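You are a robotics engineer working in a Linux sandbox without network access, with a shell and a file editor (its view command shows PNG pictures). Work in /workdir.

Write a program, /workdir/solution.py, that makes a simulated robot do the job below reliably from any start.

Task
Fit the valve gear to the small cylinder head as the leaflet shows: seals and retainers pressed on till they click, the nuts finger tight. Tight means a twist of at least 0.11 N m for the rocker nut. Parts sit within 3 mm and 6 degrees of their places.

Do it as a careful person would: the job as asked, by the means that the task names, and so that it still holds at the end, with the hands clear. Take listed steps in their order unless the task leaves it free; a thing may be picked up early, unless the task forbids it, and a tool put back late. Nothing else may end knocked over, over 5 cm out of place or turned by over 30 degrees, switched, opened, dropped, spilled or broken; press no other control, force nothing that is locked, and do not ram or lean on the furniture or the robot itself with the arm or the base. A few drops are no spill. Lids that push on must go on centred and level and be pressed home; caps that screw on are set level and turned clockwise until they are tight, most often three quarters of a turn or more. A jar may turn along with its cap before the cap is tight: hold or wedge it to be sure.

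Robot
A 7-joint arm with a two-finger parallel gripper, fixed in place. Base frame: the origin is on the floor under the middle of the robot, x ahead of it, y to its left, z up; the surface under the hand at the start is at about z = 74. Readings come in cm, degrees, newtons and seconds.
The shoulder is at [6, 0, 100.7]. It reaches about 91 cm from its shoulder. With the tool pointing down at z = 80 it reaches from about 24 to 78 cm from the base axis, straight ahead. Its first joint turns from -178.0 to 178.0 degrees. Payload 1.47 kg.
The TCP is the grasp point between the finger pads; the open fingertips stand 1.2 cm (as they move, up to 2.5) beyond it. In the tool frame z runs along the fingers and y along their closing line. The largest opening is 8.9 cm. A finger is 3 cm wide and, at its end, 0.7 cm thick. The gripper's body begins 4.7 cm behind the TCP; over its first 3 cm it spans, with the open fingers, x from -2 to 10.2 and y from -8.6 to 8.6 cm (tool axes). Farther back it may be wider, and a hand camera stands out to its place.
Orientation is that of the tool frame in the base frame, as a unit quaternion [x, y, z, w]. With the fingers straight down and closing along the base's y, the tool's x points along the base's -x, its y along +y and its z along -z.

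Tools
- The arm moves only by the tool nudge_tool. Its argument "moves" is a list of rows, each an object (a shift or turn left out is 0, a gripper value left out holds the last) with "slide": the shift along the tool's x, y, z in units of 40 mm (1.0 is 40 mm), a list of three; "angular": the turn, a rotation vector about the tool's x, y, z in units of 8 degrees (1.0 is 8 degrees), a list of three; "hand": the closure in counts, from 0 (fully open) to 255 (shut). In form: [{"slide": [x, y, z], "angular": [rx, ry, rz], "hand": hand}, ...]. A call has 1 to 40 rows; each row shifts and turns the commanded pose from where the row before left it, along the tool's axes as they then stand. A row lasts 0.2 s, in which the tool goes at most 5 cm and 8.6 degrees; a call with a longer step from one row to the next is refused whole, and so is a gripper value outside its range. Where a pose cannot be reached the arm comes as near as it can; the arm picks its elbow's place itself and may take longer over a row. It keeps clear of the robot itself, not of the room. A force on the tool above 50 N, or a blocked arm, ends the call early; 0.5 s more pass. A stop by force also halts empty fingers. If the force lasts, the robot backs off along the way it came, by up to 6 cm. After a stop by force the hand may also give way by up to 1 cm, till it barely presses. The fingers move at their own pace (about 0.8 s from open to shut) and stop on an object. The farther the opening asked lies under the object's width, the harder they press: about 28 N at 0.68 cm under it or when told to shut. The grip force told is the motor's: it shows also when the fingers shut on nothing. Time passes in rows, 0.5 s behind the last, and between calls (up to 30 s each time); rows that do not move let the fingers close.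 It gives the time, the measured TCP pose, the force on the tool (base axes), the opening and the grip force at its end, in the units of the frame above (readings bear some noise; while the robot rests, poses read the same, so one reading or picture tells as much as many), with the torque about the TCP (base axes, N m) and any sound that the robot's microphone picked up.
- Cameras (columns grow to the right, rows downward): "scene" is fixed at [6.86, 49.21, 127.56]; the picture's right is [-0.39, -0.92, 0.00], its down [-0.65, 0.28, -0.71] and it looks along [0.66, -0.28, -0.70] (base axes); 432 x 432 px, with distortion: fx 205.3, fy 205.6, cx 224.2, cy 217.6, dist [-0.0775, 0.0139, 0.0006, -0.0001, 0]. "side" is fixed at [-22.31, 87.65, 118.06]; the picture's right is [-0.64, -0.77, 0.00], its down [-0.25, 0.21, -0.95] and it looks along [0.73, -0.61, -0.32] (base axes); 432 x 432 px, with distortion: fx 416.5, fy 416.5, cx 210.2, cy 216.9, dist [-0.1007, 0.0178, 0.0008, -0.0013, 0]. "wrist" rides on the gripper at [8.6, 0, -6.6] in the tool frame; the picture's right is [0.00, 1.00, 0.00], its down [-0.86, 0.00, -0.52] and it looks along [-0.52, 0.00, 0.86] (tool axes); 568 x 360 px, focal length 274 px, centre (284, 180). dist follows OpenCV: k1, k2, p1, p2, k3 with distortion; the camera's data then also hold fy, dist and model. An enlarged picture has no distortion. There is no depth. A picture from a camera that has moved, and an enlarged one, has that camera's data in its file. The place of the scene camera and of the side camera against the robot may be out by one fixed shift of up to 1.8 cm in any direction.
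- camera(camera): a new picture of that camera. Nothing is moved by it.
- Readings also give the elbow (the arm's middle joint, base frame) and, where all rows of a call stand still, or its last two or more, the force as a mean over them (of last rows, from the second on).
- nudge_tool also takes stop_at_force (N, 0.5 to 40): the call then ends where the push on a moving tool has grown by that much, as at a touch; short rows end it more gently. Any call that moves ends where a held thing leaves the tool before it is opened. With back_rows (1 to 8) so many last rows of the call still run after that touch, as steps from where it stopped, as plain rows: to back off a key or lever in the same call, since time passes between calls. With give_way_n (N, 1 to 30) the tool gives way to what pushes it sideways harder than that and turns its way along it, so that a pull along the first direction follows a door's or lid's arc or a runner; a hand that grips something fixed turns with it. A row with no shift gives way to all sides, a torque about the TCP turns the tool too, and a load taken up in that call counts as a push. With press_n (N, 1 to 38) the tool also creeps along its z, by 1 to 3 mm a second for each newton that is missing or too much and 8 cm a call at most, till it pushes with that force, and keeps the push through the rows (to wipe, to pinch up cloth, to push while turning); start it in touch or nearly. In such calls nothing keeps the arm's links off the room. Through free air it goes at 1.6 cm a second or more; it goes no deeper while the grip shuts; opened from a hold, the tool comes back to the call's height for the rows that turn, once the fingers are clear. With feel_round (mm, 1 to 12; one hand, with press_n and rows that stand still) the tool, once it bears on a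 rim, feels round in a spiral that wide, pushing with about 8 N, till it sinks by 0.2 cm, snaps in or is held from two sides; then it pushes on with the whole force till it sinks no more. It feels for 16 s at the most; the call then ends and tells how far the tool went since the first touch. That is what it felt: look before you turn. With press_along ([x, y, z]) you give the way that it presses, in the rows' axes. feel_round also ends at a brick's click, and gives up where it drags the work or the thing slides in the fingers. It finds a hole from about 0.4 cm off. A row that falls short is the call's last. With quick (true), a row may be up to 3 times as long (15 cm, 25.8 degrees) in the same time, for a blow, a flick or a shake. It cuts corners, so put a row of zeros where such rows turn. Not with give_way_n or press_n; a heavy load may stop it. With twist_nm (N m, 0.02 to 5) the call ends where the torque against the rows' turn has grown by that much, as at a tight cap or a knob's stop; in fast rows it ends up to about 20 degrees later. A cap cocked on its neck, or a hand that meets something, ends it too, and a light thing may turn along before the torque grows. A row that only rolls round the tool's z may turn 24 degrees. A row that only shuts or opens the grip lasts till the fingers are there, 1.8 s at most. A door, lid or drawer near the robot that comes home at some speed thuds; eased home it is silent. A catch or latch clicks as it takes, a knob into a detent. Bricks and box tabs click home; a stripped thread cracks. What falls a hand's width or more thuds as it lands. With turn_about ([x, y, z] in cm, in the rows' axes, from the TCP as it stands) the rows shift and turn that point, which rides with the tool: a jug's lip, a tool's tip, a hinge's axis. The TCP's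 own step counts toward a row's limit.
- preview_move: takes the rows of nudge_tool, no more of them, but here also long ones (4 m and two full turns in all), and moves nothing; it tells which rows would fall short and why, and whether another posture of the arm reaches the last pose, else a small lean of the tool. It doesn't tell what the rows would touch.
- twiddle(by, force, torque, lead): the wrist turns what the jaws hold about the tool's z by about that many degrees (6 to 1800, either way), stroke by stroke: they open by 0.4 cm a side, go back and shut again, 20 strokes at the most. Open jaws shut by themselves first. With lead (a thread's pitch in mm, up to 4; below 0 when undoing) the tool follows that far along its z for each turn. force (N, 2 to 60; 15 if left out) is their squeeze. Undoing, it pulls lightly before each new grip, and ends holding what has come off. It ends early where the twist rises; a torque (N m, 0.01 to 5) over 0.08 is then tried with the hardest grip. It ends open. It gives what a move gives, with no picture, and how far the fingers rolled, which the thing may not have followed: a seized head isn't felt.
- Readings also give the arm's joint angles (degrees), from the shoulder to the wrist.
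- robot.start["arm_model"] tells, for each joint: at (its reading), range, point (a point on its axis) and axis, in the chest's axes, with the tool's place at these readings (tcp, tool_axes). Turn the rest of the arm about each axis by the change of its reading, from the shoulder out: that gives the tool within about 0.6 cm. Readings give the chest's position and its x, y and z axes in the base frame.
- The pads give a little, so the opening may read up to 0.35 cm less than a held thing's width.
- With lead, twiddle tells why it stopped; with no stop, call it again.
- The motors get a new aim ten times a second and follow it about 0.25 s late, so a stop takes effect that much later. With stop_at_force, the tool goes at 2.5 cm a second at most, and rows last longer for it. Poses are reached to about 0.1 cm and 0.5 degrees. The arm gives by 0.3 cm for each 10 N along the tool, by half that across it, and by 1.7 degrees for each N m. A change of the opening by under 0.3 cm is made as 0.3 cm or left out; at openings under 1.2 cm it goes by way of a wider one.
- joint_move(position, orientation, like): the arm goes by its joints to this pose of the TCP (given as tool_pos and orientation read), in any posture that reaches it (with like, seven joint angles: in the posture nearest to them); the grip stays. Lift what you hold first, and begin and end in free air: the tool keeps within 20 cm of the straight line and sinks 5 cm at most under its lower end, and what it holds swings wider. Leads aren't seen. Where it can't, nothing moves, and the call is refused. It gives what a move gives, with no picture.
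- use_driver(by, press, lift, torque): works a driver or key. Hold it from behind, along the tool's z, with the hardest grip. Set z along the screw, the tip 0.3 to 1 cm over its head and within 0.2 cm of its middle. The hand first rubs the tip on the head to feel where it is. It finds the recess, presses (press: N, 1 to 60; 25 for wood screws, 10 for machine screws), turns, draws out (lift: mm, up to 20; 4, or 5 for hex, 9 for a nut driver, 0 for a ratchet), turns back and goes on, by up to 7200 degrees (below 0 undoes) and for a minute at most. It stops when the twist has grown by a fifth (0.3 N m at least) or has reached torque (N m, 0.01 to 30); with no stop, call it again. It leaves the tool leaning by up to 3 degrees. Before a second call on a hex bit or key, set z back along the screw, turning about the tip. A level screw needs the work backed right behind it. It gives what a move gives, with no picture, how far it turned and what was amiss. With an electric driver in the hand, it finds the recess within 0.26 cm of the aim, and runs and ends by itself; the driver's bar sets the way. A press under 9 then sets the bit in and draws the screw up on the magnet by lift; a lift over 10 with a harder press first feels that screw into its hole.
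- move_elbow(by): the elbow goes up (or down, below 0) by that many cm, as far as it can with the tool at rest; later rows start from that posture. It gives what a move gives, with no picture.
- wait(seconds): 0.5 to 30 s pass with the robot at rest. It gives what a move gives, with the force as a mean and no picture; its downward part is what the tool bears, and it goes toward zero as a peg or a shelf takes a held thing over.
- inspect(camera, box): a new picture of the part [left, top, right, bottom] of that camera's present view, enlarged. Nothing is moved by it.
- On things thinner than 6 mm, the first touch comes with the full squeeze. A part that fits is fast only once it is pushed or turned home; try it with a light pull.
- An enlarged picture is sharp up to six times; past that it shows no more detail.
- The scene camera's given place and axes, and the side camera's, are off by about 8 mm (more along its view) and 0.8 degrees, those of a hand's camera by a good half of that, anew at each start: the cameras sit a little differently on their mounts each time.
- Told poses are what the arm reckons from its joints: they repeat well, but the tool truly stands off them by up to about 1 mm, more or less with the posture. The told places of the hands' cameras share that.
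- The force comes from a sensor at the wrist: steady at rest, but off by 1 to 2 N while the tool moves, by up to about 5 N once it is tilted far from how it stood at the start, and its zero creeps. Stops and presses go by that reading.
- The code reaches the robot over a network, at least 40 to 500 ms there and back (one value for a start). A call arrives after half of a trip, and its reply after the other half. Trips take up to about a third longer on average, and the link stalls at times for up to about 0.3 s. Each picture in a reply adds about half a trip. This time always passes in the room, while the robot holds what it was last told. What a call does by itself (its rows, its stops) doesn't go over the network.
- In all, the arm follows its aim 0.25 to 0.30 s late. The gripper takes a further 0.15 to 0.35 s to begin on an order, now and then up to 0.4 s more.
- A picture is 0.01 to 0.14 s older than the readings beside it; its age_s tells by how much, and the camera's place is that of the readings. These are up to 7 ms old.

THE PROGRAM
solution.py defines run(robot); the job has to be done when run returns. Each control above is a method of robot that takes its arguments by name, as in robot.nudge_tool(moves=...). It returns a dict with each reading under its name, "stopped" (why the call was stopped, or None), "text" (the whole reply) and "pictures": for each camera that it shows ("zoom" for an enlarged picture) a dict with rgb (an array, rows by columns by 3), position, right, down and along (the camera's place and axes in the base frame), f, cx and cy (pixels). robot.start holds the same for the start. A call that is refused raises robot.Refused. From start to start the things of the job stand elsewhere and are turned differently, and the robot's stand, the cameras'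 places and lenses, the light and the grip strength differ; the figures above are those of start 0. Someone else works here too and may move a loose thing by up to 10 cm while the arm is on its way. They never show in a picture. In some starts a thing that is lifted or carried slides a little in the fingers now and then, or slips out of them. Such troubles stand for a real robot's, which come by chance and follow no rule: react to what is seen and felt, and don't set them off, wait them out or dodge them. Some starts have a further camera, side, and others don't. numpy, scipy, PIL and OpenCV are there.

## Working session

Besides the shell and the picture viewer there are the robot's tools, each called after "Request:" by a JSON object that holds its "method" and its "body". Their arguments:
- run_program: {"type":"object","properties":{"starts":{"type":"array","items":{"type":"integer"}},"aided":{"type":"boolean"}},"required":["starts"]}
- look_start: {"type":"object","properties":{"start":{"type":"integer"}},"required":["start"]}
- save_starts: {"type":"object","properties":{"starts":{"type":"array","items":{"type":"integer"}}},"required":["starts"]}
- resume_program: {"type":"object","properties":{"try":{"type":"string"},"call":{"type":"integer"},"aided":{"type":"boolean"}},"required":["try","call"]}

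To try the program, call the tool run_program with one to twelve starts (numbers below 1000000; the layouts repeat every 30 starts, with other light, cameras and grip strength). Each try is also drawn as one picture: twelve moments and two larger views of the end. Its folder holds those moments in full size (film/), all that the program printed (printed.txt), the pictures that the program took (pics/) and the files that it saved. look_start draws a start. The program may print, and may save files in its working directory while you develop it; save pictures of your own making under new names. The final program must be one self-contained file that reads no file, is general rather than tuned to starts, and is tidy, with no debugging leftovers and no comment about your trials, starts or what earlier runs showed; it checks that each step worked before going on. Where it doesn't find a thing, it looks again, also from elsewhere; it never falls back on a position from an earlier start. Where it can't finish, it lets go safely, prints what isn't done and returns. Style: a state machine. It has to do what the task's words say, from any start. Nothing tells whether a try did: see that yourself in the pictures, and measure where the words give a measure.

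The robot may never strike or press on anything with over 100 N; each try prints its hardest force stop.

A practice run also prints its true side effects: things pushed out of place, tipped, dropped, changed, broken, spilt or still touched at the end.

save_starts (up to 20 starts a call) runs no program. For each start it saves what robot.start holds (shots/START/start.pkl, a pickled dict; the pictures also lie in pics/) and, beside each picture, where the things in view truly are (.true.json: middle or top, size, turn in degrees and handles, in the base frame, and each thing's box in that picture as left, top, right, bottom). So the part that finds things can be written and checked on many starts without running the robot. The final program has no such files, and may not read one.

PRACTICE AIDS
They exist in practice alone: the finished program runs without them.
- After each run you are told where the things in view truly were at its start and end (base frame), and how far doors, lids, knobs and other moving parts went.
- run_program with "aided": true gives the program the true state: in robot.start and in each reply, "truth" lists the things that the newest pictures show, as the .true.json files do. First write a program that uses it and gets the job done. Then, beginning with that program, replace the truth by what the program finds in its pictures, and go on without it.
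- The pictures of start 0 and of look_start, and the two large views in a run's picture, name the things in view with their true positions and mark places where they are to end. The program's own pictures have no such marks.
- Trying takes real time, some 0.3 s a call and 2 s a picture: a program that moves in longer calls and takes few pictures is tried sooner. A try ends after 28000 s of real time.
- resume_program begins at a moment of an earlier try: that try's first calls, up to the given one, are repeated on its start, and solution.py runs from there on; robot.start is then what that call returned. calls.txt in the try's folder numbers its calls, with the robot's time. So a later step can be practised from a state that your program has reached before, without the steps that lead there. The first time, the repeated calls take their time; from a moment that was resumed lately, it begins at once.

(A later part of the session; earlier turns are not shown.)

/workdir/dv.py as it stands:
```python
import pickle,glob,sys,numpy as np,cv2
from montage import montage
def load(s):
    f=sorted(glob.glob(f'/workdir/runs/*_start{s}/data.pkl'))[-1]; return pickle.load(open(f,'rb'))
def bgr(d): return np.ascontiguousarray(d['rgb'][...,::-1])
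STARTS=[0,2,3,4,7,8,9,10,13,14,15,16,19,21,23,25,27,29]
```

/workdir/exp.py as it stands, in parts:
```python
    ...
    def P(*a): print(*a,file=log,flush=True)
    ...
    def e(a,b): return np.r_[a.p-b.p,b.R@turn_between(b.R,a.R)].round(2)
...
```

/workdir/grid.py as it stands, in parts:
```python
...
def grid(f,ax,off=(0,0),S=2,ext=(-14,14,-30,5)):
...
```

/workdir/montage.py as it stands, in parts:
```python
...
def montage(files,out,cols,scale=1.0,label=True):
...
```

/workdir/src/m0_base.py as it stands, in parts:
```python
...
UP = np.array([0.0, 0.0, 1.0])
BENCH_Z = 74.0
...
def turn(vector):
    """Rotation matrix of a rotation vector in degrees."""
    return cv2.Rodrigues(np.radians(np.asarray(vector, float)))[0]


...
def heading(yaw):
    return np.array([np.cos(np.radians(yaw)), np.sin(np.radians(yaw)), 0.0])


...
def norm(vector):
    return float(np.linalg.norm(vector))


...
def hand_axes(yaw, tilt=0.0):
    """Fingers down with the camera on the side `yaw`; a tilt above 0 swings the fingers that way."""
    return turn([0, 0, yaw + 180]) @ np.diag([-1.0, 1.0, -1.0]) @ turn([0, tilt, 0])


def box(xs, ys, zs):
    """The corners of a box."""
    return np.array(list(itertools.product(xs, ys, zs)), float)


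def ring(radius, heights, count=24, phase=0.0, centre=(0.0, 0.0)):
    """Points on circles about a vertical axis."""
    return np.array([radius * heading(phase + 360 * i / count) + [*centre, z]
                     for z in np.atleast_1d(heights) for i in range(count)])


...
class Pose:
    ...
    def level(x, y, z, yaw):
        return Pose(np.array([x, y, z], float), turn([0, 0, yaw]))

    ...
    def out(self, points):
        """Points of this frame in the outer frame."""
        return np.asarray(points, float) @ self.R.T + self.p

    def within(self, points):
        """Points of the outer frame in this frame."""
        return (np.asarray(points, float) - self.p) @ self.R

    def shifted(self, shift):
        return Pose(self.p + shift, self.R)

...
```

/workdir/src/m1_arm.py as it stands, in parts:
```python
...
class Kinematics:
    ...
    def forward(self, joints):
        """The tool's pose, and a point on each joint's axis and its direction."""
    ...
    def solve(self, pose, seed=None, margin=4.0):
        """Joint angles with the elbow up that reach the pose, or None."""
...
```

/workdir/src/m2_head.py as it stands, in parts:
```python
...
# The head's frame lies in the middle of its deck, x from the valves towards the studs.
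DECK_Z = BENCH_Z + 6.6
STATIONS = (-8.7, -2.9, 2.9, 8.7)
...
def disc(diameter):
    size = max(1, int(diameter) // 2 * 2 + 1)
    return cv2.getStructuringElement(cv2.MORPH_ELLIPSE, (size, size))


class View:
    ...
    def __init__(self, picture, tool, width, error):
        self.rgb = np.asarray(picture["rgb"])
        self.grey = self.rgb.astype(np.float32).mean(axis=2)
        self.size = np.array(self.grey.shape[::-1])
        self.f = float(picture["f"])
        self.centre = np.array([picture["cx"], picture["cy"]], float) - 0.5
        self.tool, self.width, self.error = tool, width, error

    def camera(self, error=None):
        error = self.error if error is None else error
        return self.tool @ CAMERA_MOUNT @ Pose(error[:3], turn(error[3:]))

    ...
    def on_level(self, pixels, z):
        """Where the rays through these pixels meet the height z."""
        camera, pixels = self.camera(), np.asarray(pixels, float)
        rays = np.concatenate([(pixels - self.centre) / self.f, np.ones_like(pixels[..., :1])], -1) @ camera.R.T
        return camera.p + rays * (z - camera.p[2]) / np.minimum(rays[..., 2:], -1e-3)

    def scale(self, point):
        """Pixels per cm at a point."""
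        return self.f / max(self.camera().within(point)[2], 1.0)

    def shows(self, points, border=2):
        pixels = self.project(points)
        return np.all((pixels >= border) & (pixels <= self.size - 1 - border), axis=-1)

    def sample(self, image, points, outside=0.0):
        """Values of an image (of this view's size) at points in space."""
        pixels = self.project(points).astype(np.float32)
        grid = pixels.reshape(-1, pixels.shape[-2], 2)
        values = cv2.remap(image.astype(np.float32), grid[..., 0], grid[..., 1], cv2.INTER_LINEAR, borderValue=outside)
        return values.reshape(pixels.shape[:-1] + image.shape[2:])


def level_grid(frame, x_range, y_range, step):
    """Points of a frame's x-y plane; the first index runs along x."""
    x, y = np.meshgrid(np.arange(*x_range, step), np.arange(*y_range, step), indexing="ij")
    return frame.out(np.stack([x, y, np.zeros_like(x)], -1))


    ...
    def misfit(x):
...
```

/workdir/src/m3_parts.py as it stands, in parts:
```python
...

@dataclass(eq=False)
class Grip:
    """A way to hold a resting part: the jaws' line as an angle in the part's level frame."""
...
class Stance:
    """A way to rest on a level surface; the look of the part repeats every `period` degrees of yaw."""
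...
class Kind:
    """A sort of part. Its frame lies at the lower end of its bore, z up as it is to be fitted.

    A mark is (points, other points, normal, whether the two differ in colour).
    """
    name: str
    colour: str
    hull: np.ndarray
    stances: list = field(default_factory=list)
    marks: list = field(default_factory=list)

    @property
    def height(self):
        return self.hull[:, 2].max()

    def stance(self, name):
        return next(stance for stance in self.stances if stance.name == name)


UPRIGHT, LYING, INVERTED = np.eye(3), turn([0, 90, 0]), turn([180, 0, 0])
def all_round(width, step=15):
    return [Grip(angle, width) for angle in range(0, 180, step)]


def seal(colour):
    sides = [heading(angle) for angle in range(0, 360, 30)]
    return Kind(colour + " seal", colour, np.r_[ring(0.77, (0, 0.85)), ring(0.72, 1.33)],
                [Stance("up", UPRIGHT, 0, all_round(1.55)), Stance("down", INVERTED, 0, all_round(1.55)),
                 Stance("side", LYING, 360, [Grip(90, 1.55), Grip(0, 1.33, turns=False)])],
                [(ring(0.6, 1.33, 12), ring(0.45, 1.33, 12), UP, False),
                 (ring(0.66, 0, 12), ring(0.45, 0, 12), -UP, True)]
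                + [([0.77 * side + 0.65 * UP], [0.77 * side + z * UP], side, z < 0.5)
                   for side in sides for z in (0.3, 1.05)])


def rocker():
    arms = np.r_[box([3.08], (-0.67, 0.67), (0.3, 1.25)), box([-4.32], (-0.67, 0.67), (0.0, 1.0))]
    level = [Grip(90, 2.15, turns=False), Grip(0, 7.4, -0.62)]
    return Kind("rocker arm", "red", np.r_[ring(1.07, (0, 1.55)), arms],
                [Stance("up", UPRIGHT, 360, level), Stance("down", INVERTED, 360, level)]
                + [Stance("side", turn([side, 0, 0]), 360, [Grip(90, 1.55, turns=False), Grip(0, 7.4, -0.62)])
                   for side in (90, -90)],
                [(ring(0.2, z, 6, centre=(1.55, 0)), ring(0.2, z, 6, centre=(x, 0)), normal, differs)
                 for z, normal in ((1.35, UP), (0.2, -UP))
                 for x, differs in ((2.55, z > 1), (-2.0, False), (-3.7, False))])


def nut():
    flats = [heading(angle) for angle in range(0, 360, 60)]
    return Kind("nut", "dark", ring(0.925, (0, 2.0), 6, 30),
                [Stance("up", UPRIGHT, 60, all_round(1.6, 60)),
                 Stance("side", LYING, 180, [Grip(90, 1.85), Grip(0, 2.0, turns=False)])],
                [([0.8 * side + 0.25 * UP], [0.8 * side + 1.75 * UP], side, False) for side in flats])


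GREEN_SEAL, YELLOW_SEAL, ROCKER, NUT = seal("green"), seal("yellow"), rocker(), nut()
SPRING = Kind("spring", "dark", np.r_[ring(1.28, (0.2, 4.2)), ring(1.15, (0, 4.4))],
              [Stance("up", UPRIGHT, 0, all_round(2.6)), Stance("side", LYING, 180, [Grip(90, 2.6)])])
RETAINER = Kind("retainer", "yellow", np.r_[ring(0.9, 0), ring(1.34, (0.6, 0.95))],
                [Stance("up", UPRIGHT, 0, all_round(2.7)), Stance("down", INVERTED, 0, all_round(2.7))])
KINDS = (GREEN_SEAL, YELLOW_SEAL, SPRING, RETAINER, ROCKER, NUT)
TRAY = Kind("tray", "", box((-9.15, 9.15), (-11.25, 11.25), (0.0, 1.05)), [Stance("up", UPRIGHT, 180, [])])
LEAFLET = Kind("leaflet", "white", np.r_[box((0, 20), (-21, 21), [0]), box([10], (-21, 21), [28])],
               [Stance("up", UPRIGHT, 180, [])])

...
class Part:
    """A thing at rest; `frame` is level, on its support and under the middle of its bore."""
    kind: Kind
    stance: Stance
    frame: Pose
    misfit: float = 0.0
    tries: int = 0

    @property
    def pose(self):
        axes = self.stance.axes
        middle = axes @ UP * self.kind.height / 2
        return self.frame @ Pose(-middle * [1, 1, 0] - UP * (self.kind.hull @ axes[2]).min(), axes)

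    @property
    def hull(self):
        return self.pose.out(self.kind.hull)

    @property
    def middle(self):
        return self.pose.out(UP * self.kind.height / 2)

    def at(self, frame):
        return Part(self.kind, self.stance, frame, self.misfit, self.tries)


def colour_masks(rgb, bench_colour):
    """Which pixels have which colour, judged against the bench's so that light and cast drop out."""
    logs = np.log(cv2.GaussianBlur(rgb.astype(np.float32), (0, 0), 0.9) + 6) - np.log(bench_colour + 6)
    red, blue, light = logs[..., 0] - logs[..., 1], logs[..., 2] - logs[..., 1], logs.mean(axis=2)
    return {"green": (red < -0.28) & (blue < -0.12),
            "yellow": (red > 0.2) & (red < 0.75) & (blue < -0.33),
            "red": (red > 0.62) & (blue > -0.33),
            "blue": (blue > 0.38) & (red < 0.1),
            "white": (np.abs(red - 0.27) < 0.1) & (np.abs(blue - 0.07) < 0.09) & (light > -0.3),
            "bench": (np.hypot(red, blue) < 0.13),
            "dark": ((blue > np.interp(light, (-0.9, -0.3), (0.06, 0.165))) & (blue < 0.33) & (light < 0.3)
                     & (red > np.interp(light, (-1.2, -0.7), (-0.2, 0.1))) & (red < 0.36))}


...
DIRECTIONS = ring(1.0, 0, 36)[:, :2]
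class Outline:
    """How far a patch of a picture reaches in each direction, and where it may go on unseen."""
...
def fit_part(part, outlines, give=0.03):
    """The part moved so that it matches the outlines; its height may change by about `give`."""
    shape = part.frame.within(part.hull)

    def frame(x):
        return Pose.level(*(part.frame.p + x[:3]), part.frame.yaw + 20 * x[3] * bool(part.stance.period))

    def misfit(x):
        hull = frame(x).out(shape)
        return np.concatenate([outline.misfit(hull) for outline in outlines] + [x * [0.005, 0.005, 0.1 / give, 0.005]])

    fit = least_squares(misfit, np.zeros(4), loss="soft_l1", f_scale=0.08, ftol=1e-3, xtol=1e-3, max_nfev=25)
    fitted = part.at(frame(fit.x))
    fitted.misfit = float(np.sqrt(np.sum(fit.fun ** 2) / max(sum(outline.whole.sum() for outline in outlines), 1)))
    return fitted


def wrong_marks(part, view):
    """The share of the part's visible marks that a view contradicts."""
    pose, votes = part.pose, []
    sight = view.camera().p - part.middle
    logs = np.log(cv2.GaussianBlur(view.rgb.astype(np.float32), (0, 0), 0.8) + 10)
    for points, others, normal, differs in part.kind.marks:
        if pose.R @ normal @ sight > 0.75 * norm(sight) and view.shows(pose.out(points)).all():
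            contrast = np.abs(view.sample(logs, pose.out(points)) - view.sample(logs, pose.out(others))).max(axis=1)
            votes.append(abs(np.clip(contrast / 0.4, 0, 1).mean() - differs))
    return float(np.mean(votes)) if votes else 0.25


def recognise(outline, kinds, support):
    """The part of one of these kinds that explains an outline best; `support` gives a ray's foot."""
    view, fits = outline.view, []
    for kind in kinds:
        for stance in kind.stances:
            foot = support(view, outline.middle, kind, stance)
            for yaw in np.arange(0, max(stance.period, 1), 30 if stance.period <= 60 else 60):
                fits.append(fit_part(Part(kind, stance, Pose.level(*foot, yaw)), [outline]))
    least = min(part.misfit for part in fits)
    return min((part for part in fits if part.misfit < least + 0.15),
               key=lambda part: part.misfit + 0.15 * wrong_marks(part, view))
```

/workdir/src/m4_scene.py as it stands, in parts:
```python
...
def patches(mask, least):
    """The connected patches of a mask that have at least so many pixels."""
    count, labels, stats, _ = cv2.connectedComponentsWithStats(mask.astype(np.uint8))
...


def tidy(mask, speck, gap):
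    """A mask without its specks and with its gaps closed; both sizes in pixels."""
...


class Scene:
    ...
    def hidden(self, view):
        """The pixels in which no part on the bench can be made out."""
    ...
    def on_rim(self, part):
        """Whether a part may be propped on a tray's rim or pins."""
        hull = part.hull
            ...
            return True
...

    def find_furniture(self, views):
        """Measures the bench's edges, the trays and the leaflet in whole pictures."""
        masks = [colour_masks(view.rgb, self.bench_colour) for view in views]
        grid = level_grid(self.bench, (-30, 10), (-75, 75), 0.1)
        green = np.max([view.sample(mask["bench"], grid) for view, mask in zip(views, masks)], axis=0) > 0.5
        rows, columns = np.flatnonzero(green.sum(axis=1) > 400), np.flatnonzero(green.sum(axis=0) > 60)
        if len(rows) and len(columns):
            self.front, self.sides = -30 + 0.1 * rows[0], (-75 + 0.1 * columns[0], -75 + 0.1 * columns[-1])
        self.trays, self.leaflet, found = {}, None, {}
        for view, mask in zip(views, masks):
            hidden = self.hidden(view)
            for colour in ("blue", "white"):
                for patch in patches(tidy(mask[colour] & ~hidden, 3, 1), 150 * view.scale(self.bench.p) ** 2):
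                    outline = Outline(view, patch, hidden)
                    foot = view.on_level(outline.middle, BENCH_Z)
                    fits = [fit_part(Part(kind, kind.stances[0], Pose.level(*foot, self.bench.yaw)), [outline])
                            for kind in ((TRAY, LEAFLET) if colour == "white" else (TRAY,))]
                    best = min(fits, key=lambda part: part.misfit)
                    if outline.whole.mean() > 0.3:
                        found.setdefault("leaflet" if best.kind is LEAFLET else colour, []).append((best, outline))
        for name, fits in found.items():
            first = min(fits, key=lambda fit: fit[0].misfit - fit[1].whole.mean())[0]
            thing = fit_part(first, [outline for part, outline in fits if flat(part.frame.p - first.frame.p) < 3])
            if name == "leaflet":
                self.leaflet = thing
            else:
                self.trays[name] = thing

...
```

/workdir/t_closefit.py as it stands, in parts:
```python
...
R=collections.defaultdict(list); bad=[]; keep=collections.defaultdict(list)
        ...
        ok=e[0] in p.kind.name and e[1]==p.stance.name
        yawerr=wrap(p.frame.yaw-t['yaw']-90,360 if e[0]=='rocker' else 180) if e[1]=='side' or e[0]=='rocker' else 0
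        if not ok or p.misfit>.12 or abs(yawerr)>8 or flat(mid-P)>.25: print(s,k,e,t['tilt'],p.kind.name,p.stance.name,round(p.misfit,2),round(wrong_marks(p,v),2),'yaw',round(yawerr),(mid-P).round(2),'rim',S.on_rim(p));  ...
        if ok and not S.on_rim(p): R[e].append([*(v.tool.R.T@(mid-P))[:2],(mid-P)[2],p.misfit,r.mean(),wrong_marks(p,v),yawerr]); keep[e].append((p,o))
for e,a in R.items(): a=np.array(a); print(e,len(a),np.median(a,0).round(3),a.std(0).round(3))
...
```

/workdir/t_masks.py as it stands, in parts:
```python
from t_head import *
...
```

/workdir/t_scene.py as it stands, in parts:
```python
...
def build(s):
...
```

View /workdir/v/a.png

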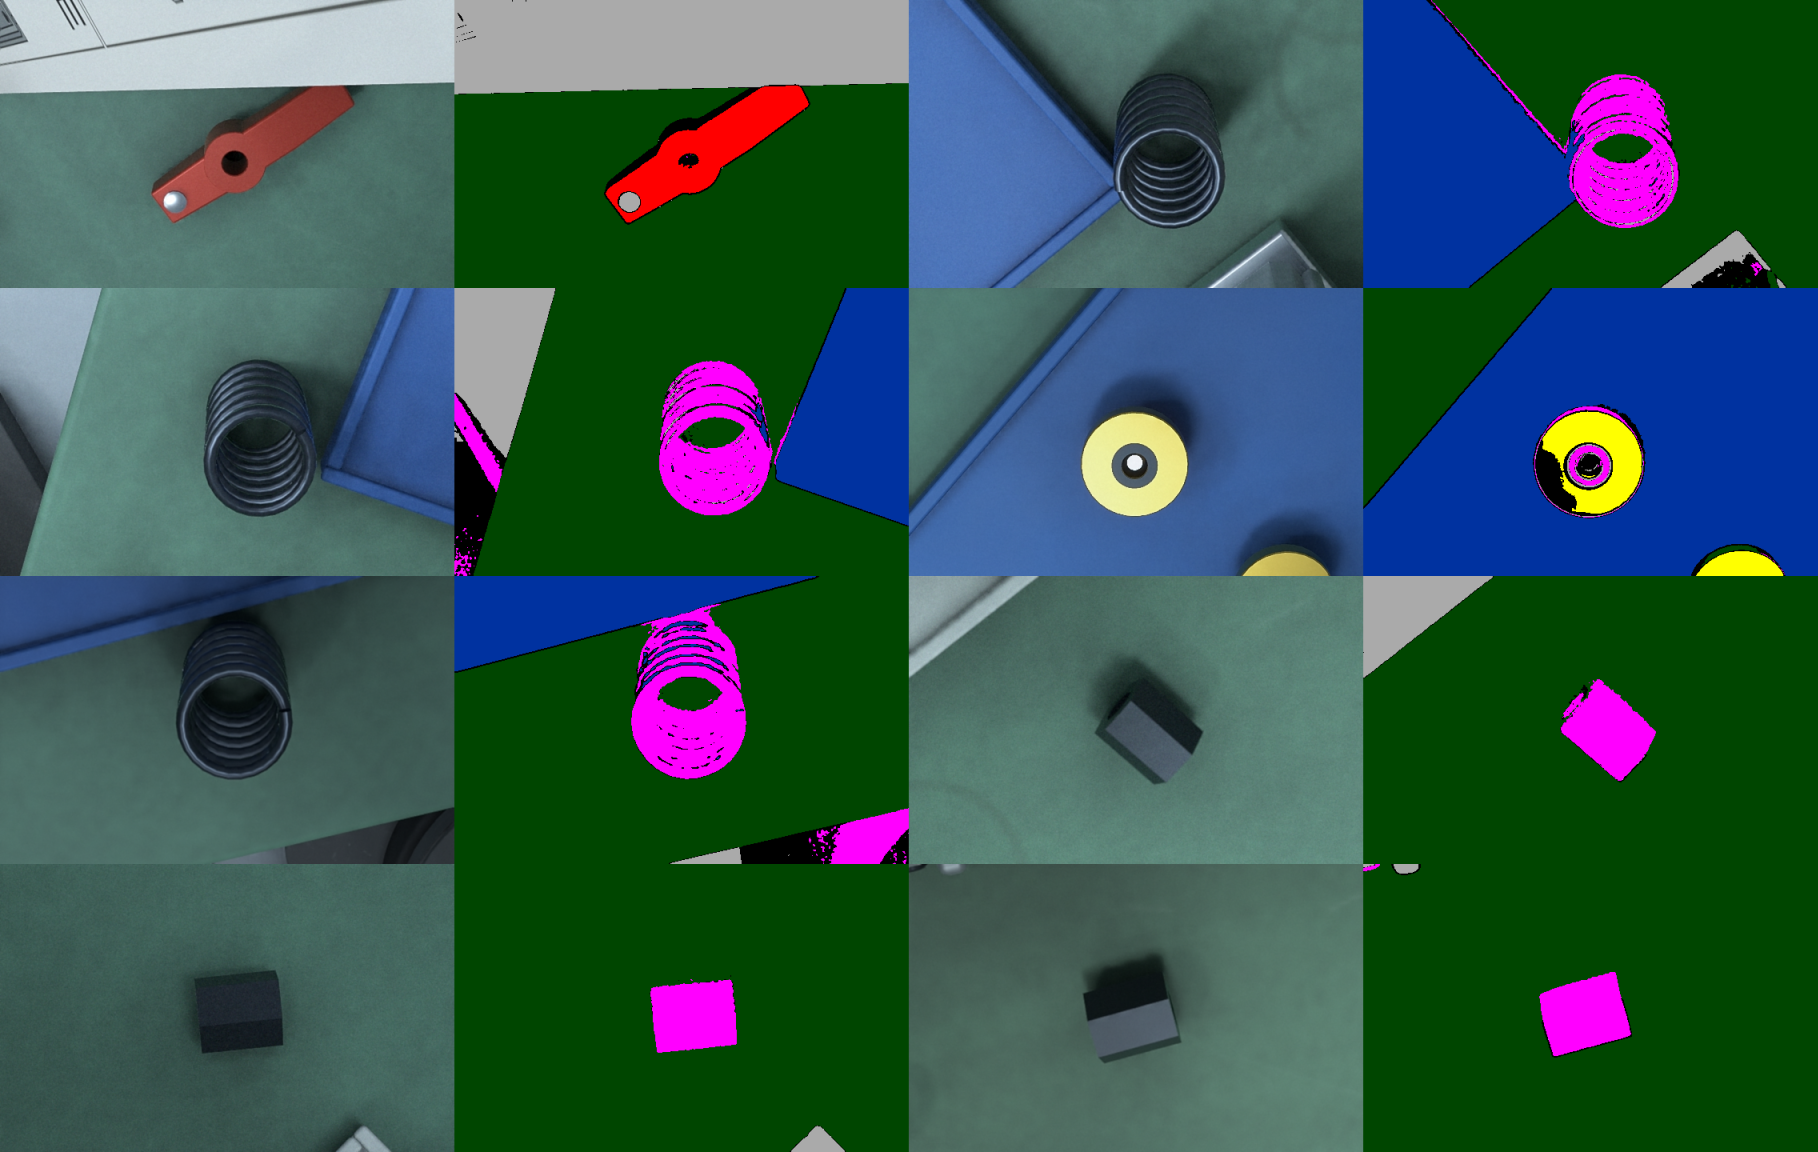

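```bash
cd /workdir; python3 - <<'EOF'
from t_head import *
D=load(27); print(D['p5']['tool'][0],D['p5']['position'],D['p5']['part'])
ims=[bgr(D[k]) for k in ('s0b','s1b','s2','front')]
ims.append(cv2.resize(cv2.imread('shots/23/pics/000_scene.png')[150:370,250:432],None,fx=1.6,fy=1.6))
ims.append(cv2.resize(cv2.imread('shots/27/pics/000_scene.png'),(360,360)))
montage(ims,'v/a.png',3,1,False)
EOF
```

```text
[58.75 14.52 95.81] [ 63.66  21.56 102.51] {'name': 'rocker arm', 'centre': [58.7, 14.5, 74.8], 'size': [2.2, 7.5, 1.6], 'yaw': 89.0, 'tilt': 0, 'foot_top_z': [74.0, 75.6]}
```

View /workdir/v/a.png

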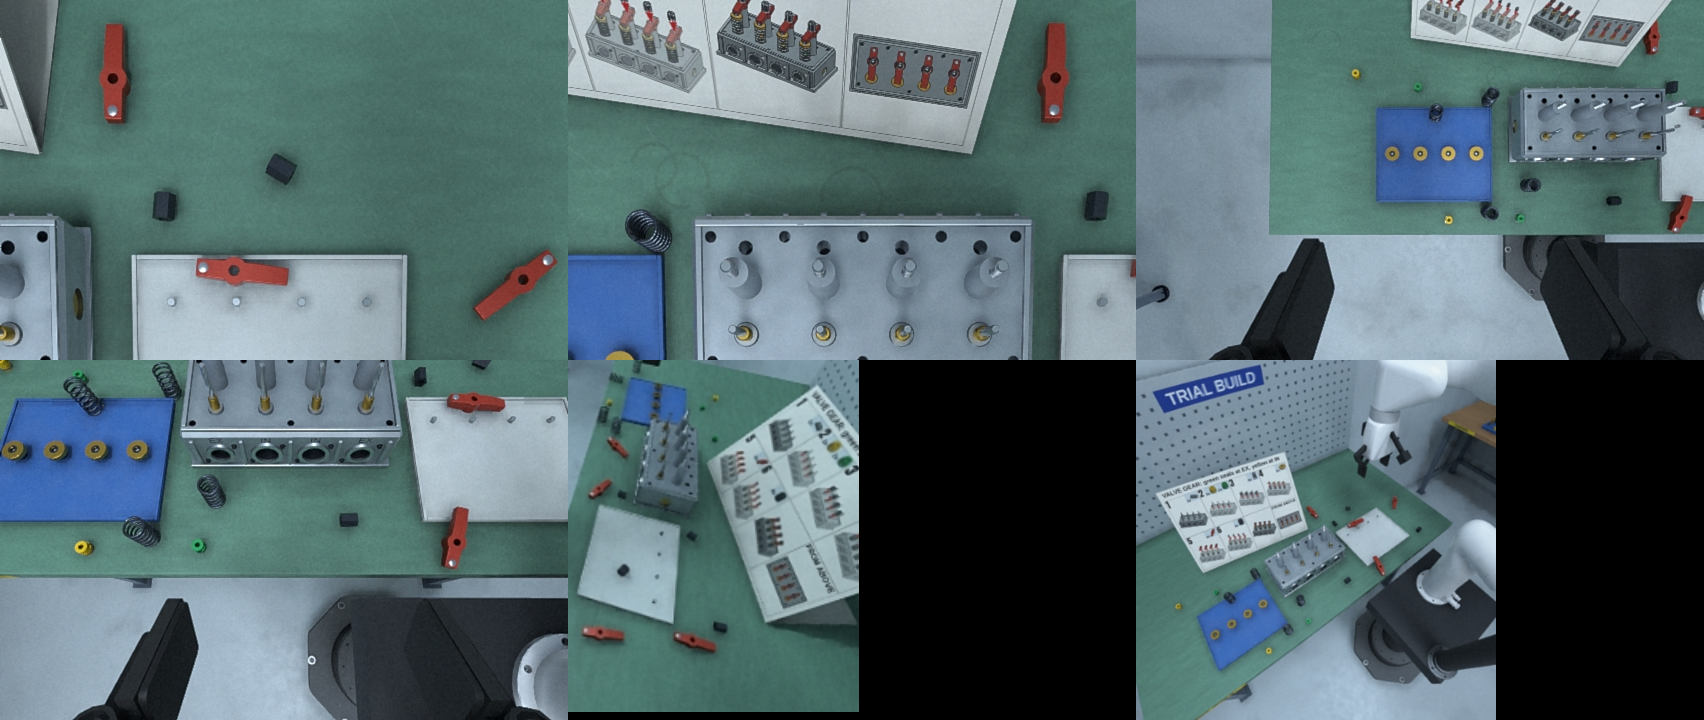

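```bash
cd /workdir; sed -i 's/DECK_Z = BENCH_Z + 6.6$/DECK_Z = BENCH_Z + 6.55/' src/m2_head.py; python3 t_head.py | grep -c FAIL; cat > t_leaf.py <<'EOF'
from t_scene import *
for s in STARTS:
    D,Vs,H,S=build(s); S.leaflet=None; O=[]
    for k in ('s0','s1','s2','over','front','s1b'):
        if k not in Vs: continue
        v=Vs[k]; hid=S.hidden(v); m=colour_masks(v.rgb,S.bench_colour)['white']&~hid
        for p in patches(tidy(m,3,9),300):
            o=Outline(v,p,hid); q=S.bench.within(v.on_level(o.middle,74))
            if q[0]>14: O.append(o)
    def mis(x):
        F=S.bench@Pose.level(x[0],x[1],0,x[2]); l=np.radians(x[3])
        hull=F.out(np.r_[box([0],(-x[4],x[4]),[0]),box([x[5]*np.sin(l)],(-x[4],x[4]),[x[5]*np.cos(l)])])
        return np.concatenate([o.misfit(hull) for o in O]+[[(x[5]-29.7)*.05]])
    f=least_squares(mis,[18,0,0,25,21,29.7],loss='soft_l1',f_scale=.1); print(s,len(O),f.x.round(1),np.median(abs(f.fun[f.fun!=0])).round(2),[int(o.whole.sum()) for o in O])
EOF
python3 t_leaf.py
```

```text
0
0 6 [ 17.3 -12.8   6.7  24.9  21.1  29.7] 0.08 [13, 13, 9, 13, 7, 8]
2 5 [19.3 -1.6  1.3 31.  21.  35.7] 0.08 [13, 13, 13, 13, 13]
3 5 [20.8 -0.8  2.8 28.  21.  29.7] 0.08 [13, 13, 11, 14, 8]
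4 5 [21.4  5.5  5.5 25.7 21.1 29.7] 0.08 [14, 14, 13, 9, 14]
7 5 [21.9 -1.4 -5.8 25.4 20.1 29.7] 0.1 [9, 7, 0, 14, 0]
8 5 [ 21.4  -3.4 -15.5  24.9  21.   29.7] 0.04 [9, 7, 4, 9, 0]
9 6 [19.2 -4.3 -4.9 25.8 21.1 29.7] 0.08 [14, 14, 9, 13, 8, 7]
10 6 [ 20.8  -7.3 -20.8  32.3  21.1  29.8] 0.1 [13, 14, 9, 8, 15, 7]
13 6 [20.3 -3.4  5.4 32.6 21.1 43.6] 0.12 [13, 13, 10, 9, 8, 7]
14 5 [19.8  4.1  8.  25.5 21.1 29.7] 0.06 [10, 13, 14, 14, 7]
15 5 [20.   7.5  3.3 40.4 21.  31.8] 0.09 [10, 14, 14, 9, 7]
16 5 [16.1  8.3  9.4 25.7 21.  29.7] 0.09 [10, 14, 14, 14, 8]
19 5 [14.4 11.7 -3.8 41.5 21.2 18.5] 0.15 [9, 13, 13, 16, 8]
21 5 [ 316.7 -587.9   27.    80.5  666.4   18. ] 0.01 [7, 9, 9, 18, 9]
23 5 [ 16.4 -13.3  15.5  34.7  21.1  39.4] 0.08 [14, 14, 9, 14, 9]
25 5 [10.9 -0.8  1.7 28.8 21.1 29.7] 0.09 [14, 13, 12, 14, 13]
27 5 [15.7 11.7 -8.  41.2 21.2 26. ] 0.12 [9, 14, 15, 20, 8]
29 5 [15.9 -7.4 19.8 42.6 21.1 27.1] 0.08 [13, 13, 9, 16, 9]
```

```bash
cd /workdir; python3 - <<'EOF'
s=open('src/m3_parts.py').read()
s=s.replace('''    A mark is (points, other points, normal, whether the two differ in colour).
    """
    name: str
    colour: str
    hull: np.ndarray
    stances: list = field(default_factory=list)
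    marks: list = field(default_factory=list)
''','''    `rims` are the radii of the round edges on its top face. A mark is (points, other points, their
    normal, whether the two look different); with `by_hue`, light and shade don't count for that.
    """
    name: str
    colour: str
    hull: np.ndarray
    stances: list
    rims: tuple = ()
    marks: tuple = ()
    by_hue: bool = False
''')
a=s.index('def seal(colour)'); b=s.index('@dataclass(eq=False)\nclass Part')
s=s[:a]+'''def seal(colour):
    return Kind(colour + " seal", colour, np.r_[ring(0.77, (0, 0.85)), ring(0.7, 1.35)],
                [Stance("up", UPRIGHT, 0, all_round(1.55)), Stance("down", INVERTED, 0, all_round(1.55)),
                 Stance("side", LYING, 360, [Grip(90, 1.55), Grip(0, 1.35, turns=False)])],
                rims=(0.71, 0.33),
                marks=[(ring(0.6, 1.35, 12), ring(0.45, 1.35, 12), UP, False),
                       (ring(0.66, 0, 12), ring(0.45, 0, 12), -UP, True)]
                + [([0.77 * side + 0.65 * UP], [0.77 * side + z * UP], side, z < 0.5)
                   for side in ring(1.0, 0, 12) for z in (0.3, 1.05)])


def rocker():
    arms = np.r_[box([3.03], (-0.65, 0.65), (0.5, 1.35)), box([-4.37], (-0.62, 0.62), (0.2, 1.15))]
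    level = [Grip(90, 2.15, turns=False), Grip(0, 7.4, -0.67)]
    faces = [(1.4 * UP, UP), (0.3 * UP, -UP)] + [(0.9 * UP + 0.65 * heading(a), heading(a)) for a in (90, -90)]
    return Kind("rocker arm", "red", np.r_[ring(1.05, (0, 1.6)), arms],
                [Stance("up", UPRIGHT, 360, level), Stance("down", INVERTED, 360, level)]
                + [Stance("side", turn([side, 0, 0]), 360, [Grip(90, 1.6, turns=False), level[1]])
                   for side in (90, -90)],
                rims=(1.06, 0.45), by_hue=True,
                marks=[([spot + [1.6, 0, 0]], [spot + [x, 0, 0]], normal, x > 0 and normal is UP)
                       for spot, normal in faces for x in (2.55, -3.85)])


GREEN_SEAL, YELLOW_SEAL, ROCKER = seal("green"), seal("yellow"), rocker()
SPRING = Kind("spring", "dark", np.r_[ring(1.27, (0.2, 4.2)), ring(1.0, (0, 4.4))],
              [Stance("up", UPRIGHT, 0, all_round(2.6)), Stance("side", LYING, 180, [Grip(90, 2.6)])],
              rims=(1.28, 1.0))
RETAINER = Kind("retainer", "yellow", np.r_[ring(0.9, 0), ring(1.33, (0.7, 0.9))],
                [Stance("up", UPRIGHT, 0, all_round(2.7)), Stance("down", INVERTED, 0, all_round(2.7))],
                rims=(1.33, 0.58), by_hue=True,
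                marks=[(ring(0.78, z, 12), ring(0.46, z, 12), normal, z > 0) for z, normal in ((0.9, UP), (0, -UP))])
NUT = Kind("nut", "dark", ring(0.91, (0, 2.0), 6, 30),
           [Stance("up", UPRIGHT, 60, all_round(1.6, 60)),
            Stance("side", LYING, 180, [Grip(90, 1.85), Grip(0, 2.0, turns=False)])],
           rims=(0.4,),
           marks=[(ring(0.62, z, 6), ring(0.2, z, 6), normal, True) for z, normal in ((2.0, UP), (0, -UP))]
           + [([0.8 * side + 0.25 * UP], [0.8 * side + 1.75 * UP], side, False) for side in ring(1.0, 0, 6)])
KINDS = (GREEN_SEAL, YELLOW_SEAL, SPRING, RETAINER, ROCKER, NUT)
TRAY = Kind("tray", "", box((-9.15, 9.15), (-11.25, 11.25), (0.0, 1.05)), [Stance("up", UPRIGHT, 180, [])])
LEAFLET = Kind("leaflet", "", np.r_[box((0, 26), (-21.1, 21.1), [0]), box([12.6], (-21.1, 21.1), [27])],
               [Stance("up", UPRIGHT, 180, [])])


'''+s[b:]
s=s.replace('''    tries: int = 0
''','''    scale: float = 0.0
    tries: int = 0
''').replace("self.misfit, self.tries)","self.misfit, self.scale, self.tries)")
s=s.replace('''    """A thing at rest; `frame` is level, on its support and under the middle of its bore."""''','''    """A thing at rest, seen at `scale` pixels a cm; `frame` is level, on its support under its bore's middle."""''')
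s=s.replace('''    return {"green": (red < -0.28) & (blue < -0.12),
            "yellow": (red > 0.2) & (red < 0.75) & (blue < -0.33),
            "red": (red > 0.62) & (blue > -0.33),
            "blue": (blue > 0.38) & (red < 0.1),
            "white": (np.abs(red - 0.27) < 0.1) & (np.abs(blue - 0.07) < 0.09) & (light > -0.3),
            "bench": (np.hypot(red, blue) < 0.13),
            "dark": ((blue > np.interp(light, (-0.9, -0.3), (0.06, 0.165))) & (blue < 0.33) & (light < 0.3)
                     & (red > np.interp(light, (-1.2, -0.7), (-0.2, 0.1))) & (red < 0.36))}
''','''    masks = {"green": (red < -0.28) & (blue < -0.12),
             "yellow": (red > 0.2) & (red < 0.75) & (blue < np.interp(light, (0.3, 0.7), (-0.33, -0.1))),
             "red": (red > 0.55) & (blue > -0.33),
             "blue": (blue > 0.38) & (red < 0.1),
             "white": (np.abs(red - 0.27) < 0.1) & (np.abs(blue - 0.07) < 0.09) & (light > -0.3),
             "bench": np.hypot(red, blue) < 0.13}
    seam = ndimage.binary_dilation(masks["blue"], disc(7)) & ndimage.binary_dilation(masks["bench"], disc(7))
    masks["dark"] = ((blue > np.interp(light, (-0.9, -0.3), (0.06, 0.165))) & (blue < 0.36) & (light < 0.3)
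                     & (red > np.interp(light, (-1.2, -0.7), (-0.2, 0.08))) & (red < 0.36) & ~(seam & (red < 0.08)))
    return masks
''')
s=s.replace('''    fitted.misfit = float(''','''    fitted.scale = max(outline.view.scale(part.frame.p) for outline in outlines)
    fitted.misfit = float(''')
a=s.index('def wrong_marks'); b=s.index('def recognise')
s=s[:a]+'''def wrong_marks(part, view):
    """The share of the part's visible marks that a view contradicts."""
    pose, votes = part.pose, []
    sight = view.camera().p - part.middle
    for points, others, normal, differs in part.kind.marks:
        points, others = pose.out(points), pose.out(others)
        if pose.R @ normal @ sight > 0.7 * norm(sight) and view.shows(np.r_[points, others]).all():
            change = view.sample(view.logs, points) - view.sample(view.logs, others)
            contrast = np.ptp(change, axis=1) / 2 if part.kind.by_hue else np.abs(change).max(axis=1)
            votes.append(abs(np.clip(contrast / 0.25 - 0.4, 0, 1).mean() - differs))
    return float(np.mean(votes)) if votes else 0.25


def find_top(view, pose, kind, reach):
    """The pose shifted sideways so that the rims of the top face lie on a view's edges, and how strong these are."""
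    step = 0.025
    span, edge = round(reach / step), round(max(kind.rims) / step) + 4
    half = (span + edge + 0.5) * step
    top = pose.shifted(pose.R[:, 2] * kind.height)
    patch = view.sample(view.logs, level_grid(top, (step / 2 - half, half), (step / 2 - half, half), step))
    slopes = np.gradient(cv2.GaussianBlur(patch, (0, 0), 1.0), step, axis=(0, 1))
    score = np.zeros((2 * span + 1, 2 * span + 1))
    for radius, (x, y, _) in itertools.product(kind.rims, ring(1.0, 0, 48)):
        i, j = edge + round(radius * x / step), edge + round(radius * y / step)
        window = np.s_[i:i + len(score), j:j + len(score)]
        score += np.sqrt(np.abs(slopes[0][window] * x + slopes[1][window] * y).max(axis=2)) / 48 / len(kind.rims)
    peak = np.array(np.unravel_index(cv2.GaussianBlur(score, (0, 0), 1.0).argmax(), score.shape))
    return pose.shifted(pose.R[:, :2] @ (peak - span) * step), float(score.max() / np.median(score))


'''+s[b:]
s=s.replace("part.misfit + 0.15 * wrong_marks(part, view)","part.misfit + 0.2 * wrong_marks(part, view)")
open('src/m3_parts.py','w').write(s)
s=open('src/m2_head.py').read()
s=s.replace('''        self.size = np''','''        self.logs = np.log(cv2.GaussianBlur(self.rgb.astype(np.float32), (0, 0), 0.8) + 10)
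        self.size = np''')
s=s.replace("cv2.remap(image.astype(np.float32), grid[..., 0], grid[..., 1], cv2.INTER_LINEAR, borderValue=outside)","cv2.remap(np.asarray(image, np.float32), grid[..., 0], grid[..., 1], cv2.INTER_LINEAR)")
s=s.replace("def sample(self, image, points, outside=0.0):","def sample(self, image, points):")
open('src/m2_head.py','w').write(s)
s=open('src/m4_scene.py').read()
a=s.index("                    outline = Outline(view, patch, hidden)\n                    foot"); b=s.index("        for name, fits in found.items()")
s=s[:a]+'''                    outline = Outline(view, patch, hidden)
                    spots = self.bench.within(view.on_level(np.argwhere(patch)[:, ::-1], BENCH_Z))
                    kind, middle = (LEAFLET if colour == "white" and spots[:, 0].min() > 4 else TRAY), spots.mean(0)
                    if kind is LEAFLET:
                        outline.whole &= DIRECTIONS @ view.camera().R[:, :2].T @ -self.bench.R[:, 0] > 0.3
                    fit = fit_part(Part(kind, kind.stances[0], self.bench.shifted(self.bench.R @ middle)), [outline])
                    if outline.whole.mean() > 0.2:
                        found.setdefault("leaflet" if kind is LEAFLET else colour, []).append((fit, outline))
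'''+s[b:]
open('src/m4_scene.py','w').write(s)
s=open('t_closefit.py').read()
s=s.replace("        if ok and not S.on_rim(p): R[e]","        if ok and e[1]=='up' and not S.on_rim(p):\n            q,st=find_top(v,p.pose,p.kind,.35); m2=q.out([-.67*(p.kind is ROCKER),0,0]); R[e[0],'top'].append([*(v.tool.R.T@((m2-P)*[1,1,0]))[:2],*(v.tool.R.T@(q.p-p.pose.p))[:2],st])\n        if ok and not S.on_rim(p): R[e]")
s=s.replace("-.72*(","-.67*(").replace("t['yaw']-90,360","t['yaw']-90-10.7*(e[0]=='nut'),360")
open('t_closefit.py','w').write(s)
EOF
python3 t_closefit.py | cut -c1-170 | tail -40; python3 t_scene.py | cut -c1-220 | sed 's/.*\] (/(/'
```

```text
2 p1 ('nut', 'side') 90 nut side 0.12 0.0 yaw 10 [-0.06 -0.05 -0.01] rim False
3 p1 ('nut', 'side') 90 nut side 0.14 0.0 yaw -37 [-0.01  0.05 -0.01] rim True
3 p2 ('nut', 'side') 90 nut side 0.02 0.0 yaw 13 [ 0.03  0.09 -0.01] rim False
4 p4 ('rocker', 'up') 11 rocker arm down 0.07 0.1 yaw -179 [-0.19  0.07 -0.52] rim True
7 p2 ('nut', 'side') 90 nut side 0.07 0.0 yaw -28 [ 0.17  0.03 -0.02] rim False
13 p1 ('rocker', 'side') 90 rocker arm side 0.04 0.0 yaw -87 [-0.06 -0.02  0.05] rim False
13 p3 ('nut', 'side') 90 nut side 0.03 0.39 yaw 8 [ 0.02 -0.04 -0.01] rim False
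14 p1 ('rocker', 'up') 12 rocker arm up 0.14 0.0 yaw 2 [-0.03 -0.19 -0.36] rim True
19 p2 ('rocker', 'up') 15 rocker arm up 0.17 0.0 yaw 0 [-0.15 -0.05 -0.44] rim True
21 p2 ('rocker', 'up') 17 rocker arm up 0.1 0.0 yaw 2 [-0.05 -0.27 -0.38] rim True
21 p9 ('spring', 'up') 0 spring up 0.15 0.25 yaw 0 [ 0.1  -0.05  0.01] rim False
25 p1 ('nut', 'side') 90 nut side 0.06 0.0 yaw 10 [-0.01  0.02 -0.02] rim True
27 p5 ('rocker', 'up') 0 rocker arm up 0.13 0.0 yaw 3 [-0.11  0.18 -0.  ] rim False
27 p7 ('spring', 'up') 0 spring up 0.26 0.25 yaw 0 [-0.12  0.05  0.01] rim False
('nut', 'side') 35 [-0.016  0.025 -0.016  0.042  0.033  0.    -0.026] [0.076 0.081 0.002 0.03  0.028 0.11  5.833]
('rocker', 'top') 48 [-0.025  0.015  0.031 -0.01   2.822] [0.056 0.065 0.04  0.027 0.264]
('rocker', 'up') 48 [-0.048  0.026  0.002  0.026 -0.007  0.     0.116] [0.061 0.07  0.005 0.017 0.015 0.    0.625]
('spring', 'top') 66 [ 0.182  0.013  0.19  -0.003  1.35 ] [0.111 0.066 0.1   0.025 0.042]
('spring', 'up') 66 [-0.009  0.006  0.002  0.026 -0.007  0.25   0.   ] [0.063 0.057 0.005 0.039 0.036 0.    0.   ]
('seal', 'top') 46 [-0.018 -0.014  0.055 -0.001  2.74 ] [0.047 0.068 0.027 0.011 0.156]
('seal', 'up') 46 [-0.071 -0.005 -0.026  0.022  0.015  0.002  0.   ] [0.049 0.065 0.001 0.007 0.014 0.024 0.   ]
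('retainer', 'top') 18 [-0.037  0.005  0.     0.     3.323] [0.052 0.07  0.    0.    0.211]
('retainer', 'up') 18 [-0.051  0.005 -0.081  0.01   0.005  0.     0.   ] [0.053 0.07  0.001 0.003 0.003 0.011 0.   ]
('seal', 'down') 5 [-0.046  0.003 -0.025  0.016 -0.004  0.     0.   ] [0.05  0.088 0.002 0.027 0.032 0.005 0.   ]
('seal', 'side') 1 [-0.019 -0.025 -0.029  0.051 -0.021  0.     0.508] [0. 0. 0. 0. 0. 0. 0.]
('spring', 'side') 2 [-0.065 -0.071 -0.036  0.073  0.046  0.25   0.683] [0.014 0.03  0.    0.009 0.011 0.    0.108]
('rocker', 'side') 1 [ -0.042   0.018   0.053   0.043  -0.022   0.    -86.647] [0. 0. 0. 0. 0. 0. 0.]
([17.2, -12.9, 0.1, 6.8], 0.1) [2, 2, 4, 4, 4, 4] 0.3 0.9 worst 0.21
([19.3, -1.6, 0.3, 1.4], 0.17) [2, 2, 5, 4, 4, 3] 0.4 1.0 worst 0.15
([20.8, -1.0, 0.0, 2.8], 0.52) [2, 2, 4, 4, 5, 4] 0.3 1.0 worst 0.16
([21.3, 5.5, 0.2, 5.5], 0.14) [2, 2, 3, 4, 4, 5] 0.3 1.0 worst 0.19
([22.8, -0.5, 0.0, -8.0], 0.09) [2, 2, 4, 4, 4, 4] 0.3 0.9 worst 0.19
([19.4, -2.8, 0.0, -9.7], 0.26) [2, 2, 4, 4, 4, 4] 0.3 0.9 worst 0.19
([19.2, -4.2, 0.1, -4.9], 0.1) [2, 2, 4, 4, 4, 4] 0.3 1.2 worst 0.17
([20.8, -7.2, 0.0, -20.6], 0.07) [2, 2, 4, 4, 3, 3] 0.3 0.9 worst 0.17
([20.2, -3.5, 0.3, 5.6], 0.2) [2, 2, 3, 4, 4, 5] 0.3 0.9 worst 0.2
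([19.8, 4.1, 0.0, 8.0], 0.09) [2, 2, 4, 4, 4, 4] 0.3 1.3 worst 0.22
([20.0, 7.4, 0.0, 3.4], 0.12) [2, 2, 4, 4, 4, 4] 0.3 0.9 worst 0.14
([16.1, 8.2, 0.0, 9.4], 0.14) [2, 2, 3, 4, 4, 6] 0.3 1.4 worst 0.28
([14.3, 11.8, 0.2, -3.9], 0.18) [2, 2, 3, 4, 4, 4] 0.3 0.8 worst 0.22
([22.4, -13.4, 0.0, 23.1], 0.06) [2, 2, 4, 4, 4, 4] 0.3 1.0 worst 0.2
([16.4, -13.4, 0.0, 15.5], 0.17) [2, 2, 4, 4, 4, 4] 0.3 0.9 worst 0.16
([10.9, -0.9, 0.0, 1.7], 0.23) [2, 2, 4, 4, 4, 4] 0.3 0.9 worst 0.18
([15.7, 11.9, 0.2, -8.2], 0.2) [2, 2, 4, 4, 4, 4] 0.3 1.0 worst 0.21
([16.0, -7.4, 0.0, 20.0], 0.14) [2, 2, 3, 4, 4, 6] 0.3 1.6 worst 0.3
```

```bash
cd /workdir
python3 - <<'EOF'
from t_head import *
cal=pickle.load(open('cals.pkl','rb'))
for s in range(30):
    st=pickle.load(open(f'shots/{s}/start.pkl','rb')); P=st['pictures']
    H=Pose.level(*cal[s][0],cal[s][1]) if s in cal else None
    print(s,np.round(st['tool_pos']),{k:np.round(P[k]['position']).tolist() for k in P if k!='wrist'},'' if H is None else H.within(P['scene']['position']).round())
K=Kinematics(st); q=K.solve(Pose(np.array([50,0,80.]),hand_axes(0,0))); T,pts,ax=K.forward(q); print(q.round(),'\n',pts.round(1),'\n',K.limits.T)
EOF
```

```text
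0 [ 37.  17. 108.] {'scene': [7.0, 49.0, 128.0], 'side': [-22.0, 88.0, 118.0]} [-43.  29.  47.]
1 [ 36.   1. 109.] {'scene': [7.0, 63.0, 128.0], 'side': [-53.0, 72.0, 135.0]} 
2 [ 28.  39. 100.] {'scene': [40.0, -48.0, 144.0], 'side': [-34.0, 52.0, 112.0]} [-55. -42.  63.]
3 [ 44.   2. 108.] {'scene': [7.0, 64.0, 128.0], 'side': [6.0, 58.0, 114.0]} [-53.  84.  47.]
4 [ 28.  26. 104.] {'scene': [6.0, -63.0, 144.0], 'side': [-9.0, 103.0, 130.0]} [-59. -68.  63.]
5 [ 46. -16. 102.] {'scene': [41.0, 49.0, 127.0], 'side': [3.0, 87.0, 131.0]} 
6 [ 38.  26. 107.] {'scene': [40.0, 64.0, 143.0], 'side': [-52.0, 67.0, 132.0]} 
7 [ 46.  -4. 101.] {'scene': [7.0, -48.0, 128.0], 'side': [-15.0, 90.0, 115.0]} [-43. -58.  47.]
8 [ 10.  40. 106.] {'scene': [40.0, -47.0, 128.0], 'side': [-65.0, 114.0, 135.0]} [-60. -57.  48.]
9 [ -1. -49. 101.] {'scene': [39.0, -50.0, 143.0], 'side': [45.0, 41.0, 116.0]} [ 8. 13. 62.]
10 [ 27.  44. 101.] {'scene': [22.0, -63.0, 144.0], 'side': [26.0, -106.0, 127.0]} [-79. -20.  63.]
11 [ 38. -27. 111.] {'scene': [7.0, -49.0, 128.0], 'side': [30.0, 70.0, 131.0]} 
12 [ 47.  26. 111.] {'scene': [23.0, 50.0, 127.0], 'side': [85.0, -60.0, 125.0]} 
13 [  8.  51. 102.] {'scene': [40.0, -48.0, 144.0], 'side': [109.0, -56.0, 109.0]} [-66. -42.  63.]
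14 [ 25.  31. 109.] {'scene': [40.0, 64.0, 143.0], 'side': [-45.0, 57.0, 130.0]} [18. 22. 62.]
15 [ 42.  -8. 110.] {'scene': [23.0, 64.0, 127.0], 'side': [16.0, -66.0, 111.0]} [-22.  39.  47.]
16 [ 39.  25. 111.] {'scene': [7.0, -49.0, 144.0], 'side': [2.0, -122.0, 112.0]} [-53. -49.  63.]
17 [ 28.  42. 106.] {'scene': [40.0, 63.0, 143.0], 'side': [1.0, -72.0, 112.0]} 
18 [ 40.  23. 104.] {'scene': [7.0, 48.0, 128.0], 'side': [3.0, 113.0, 135.0]} 
19 [ 42.   9. 111.] {'scene': [7.0, 65.0, 143.0], 'side': [-43.0, 79.0, 127.0]} [-9. 41. 63.]
20 [  7.  49. 107.] {'scene': [39.0, 64.0, 143.0], 'side': [109.0, -86.0, 141.0]} 
21 [ 43.  19. 104.] {'scene': [40.0, -49.0, 143.0], 'side': [26.0, -135.0, 125.0]} [-20. -33.  63.]
22 [ 36.  28. 112.] {'scene': [23.0, 64.0, 143.0], 'side': [8.0, 41.0, 181.0]} 
23 [ 43.   3. 109.] {'scene': [39.0, -63.0, 143.0], 'side': [39.0, -116.0, 132.0]} [-16. -68.  63.]
24 [ 11.  48. 101.] {'scene': [39.0, 64.0, 127.0], 'side': [-32.0, 62.0, 109.0]} 
25 [ 42.  20. 102.] {'scene': [23.0, 50.0, 143.0], 'side': [86.0, -48.0, 114.0]} [-9. 19. 62.]
26 [ 40.   6. 111.] {'scene': [41.0, 63.0, 143.0], 'side': [10.0, 90.0, 128.0]} 
27 [ 42.   2. 102.] {'scene': [6.0, 49.0, 143.0], 'side': [20.0, 152.0, 137.0]} [-34.  19.  63.]
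28 [ 45.  -4. 110.] {'scene': [7.0, -49.0, 128.0], 'side': [-21.0, -55.0, 109.0]} 
29 [ 38.  26. 108.] {'scene': [23.0, -63.0, 129.0], 'side': [115.0, -54.0, 111.0]} [-83. -36.  48.]
[ -0.  11.  -0. 135.  -0.  35.   0.] 
 [[  6.    0.  100.7]
 [  6.    0.  100.7]
 [ 11.5  -0.  129.5]
 [ 16.6   0.  128.5]
 [ 42.4  -0.  104.7]
 [ 42.4  -0.  104.7]
 [ 50.   -0.   95. ]] 
 [[-175. -116. -175.   -3. -175.  -95. -175.]
 [ 175.  118.  175.  181.  175.  178.  175.]]
```

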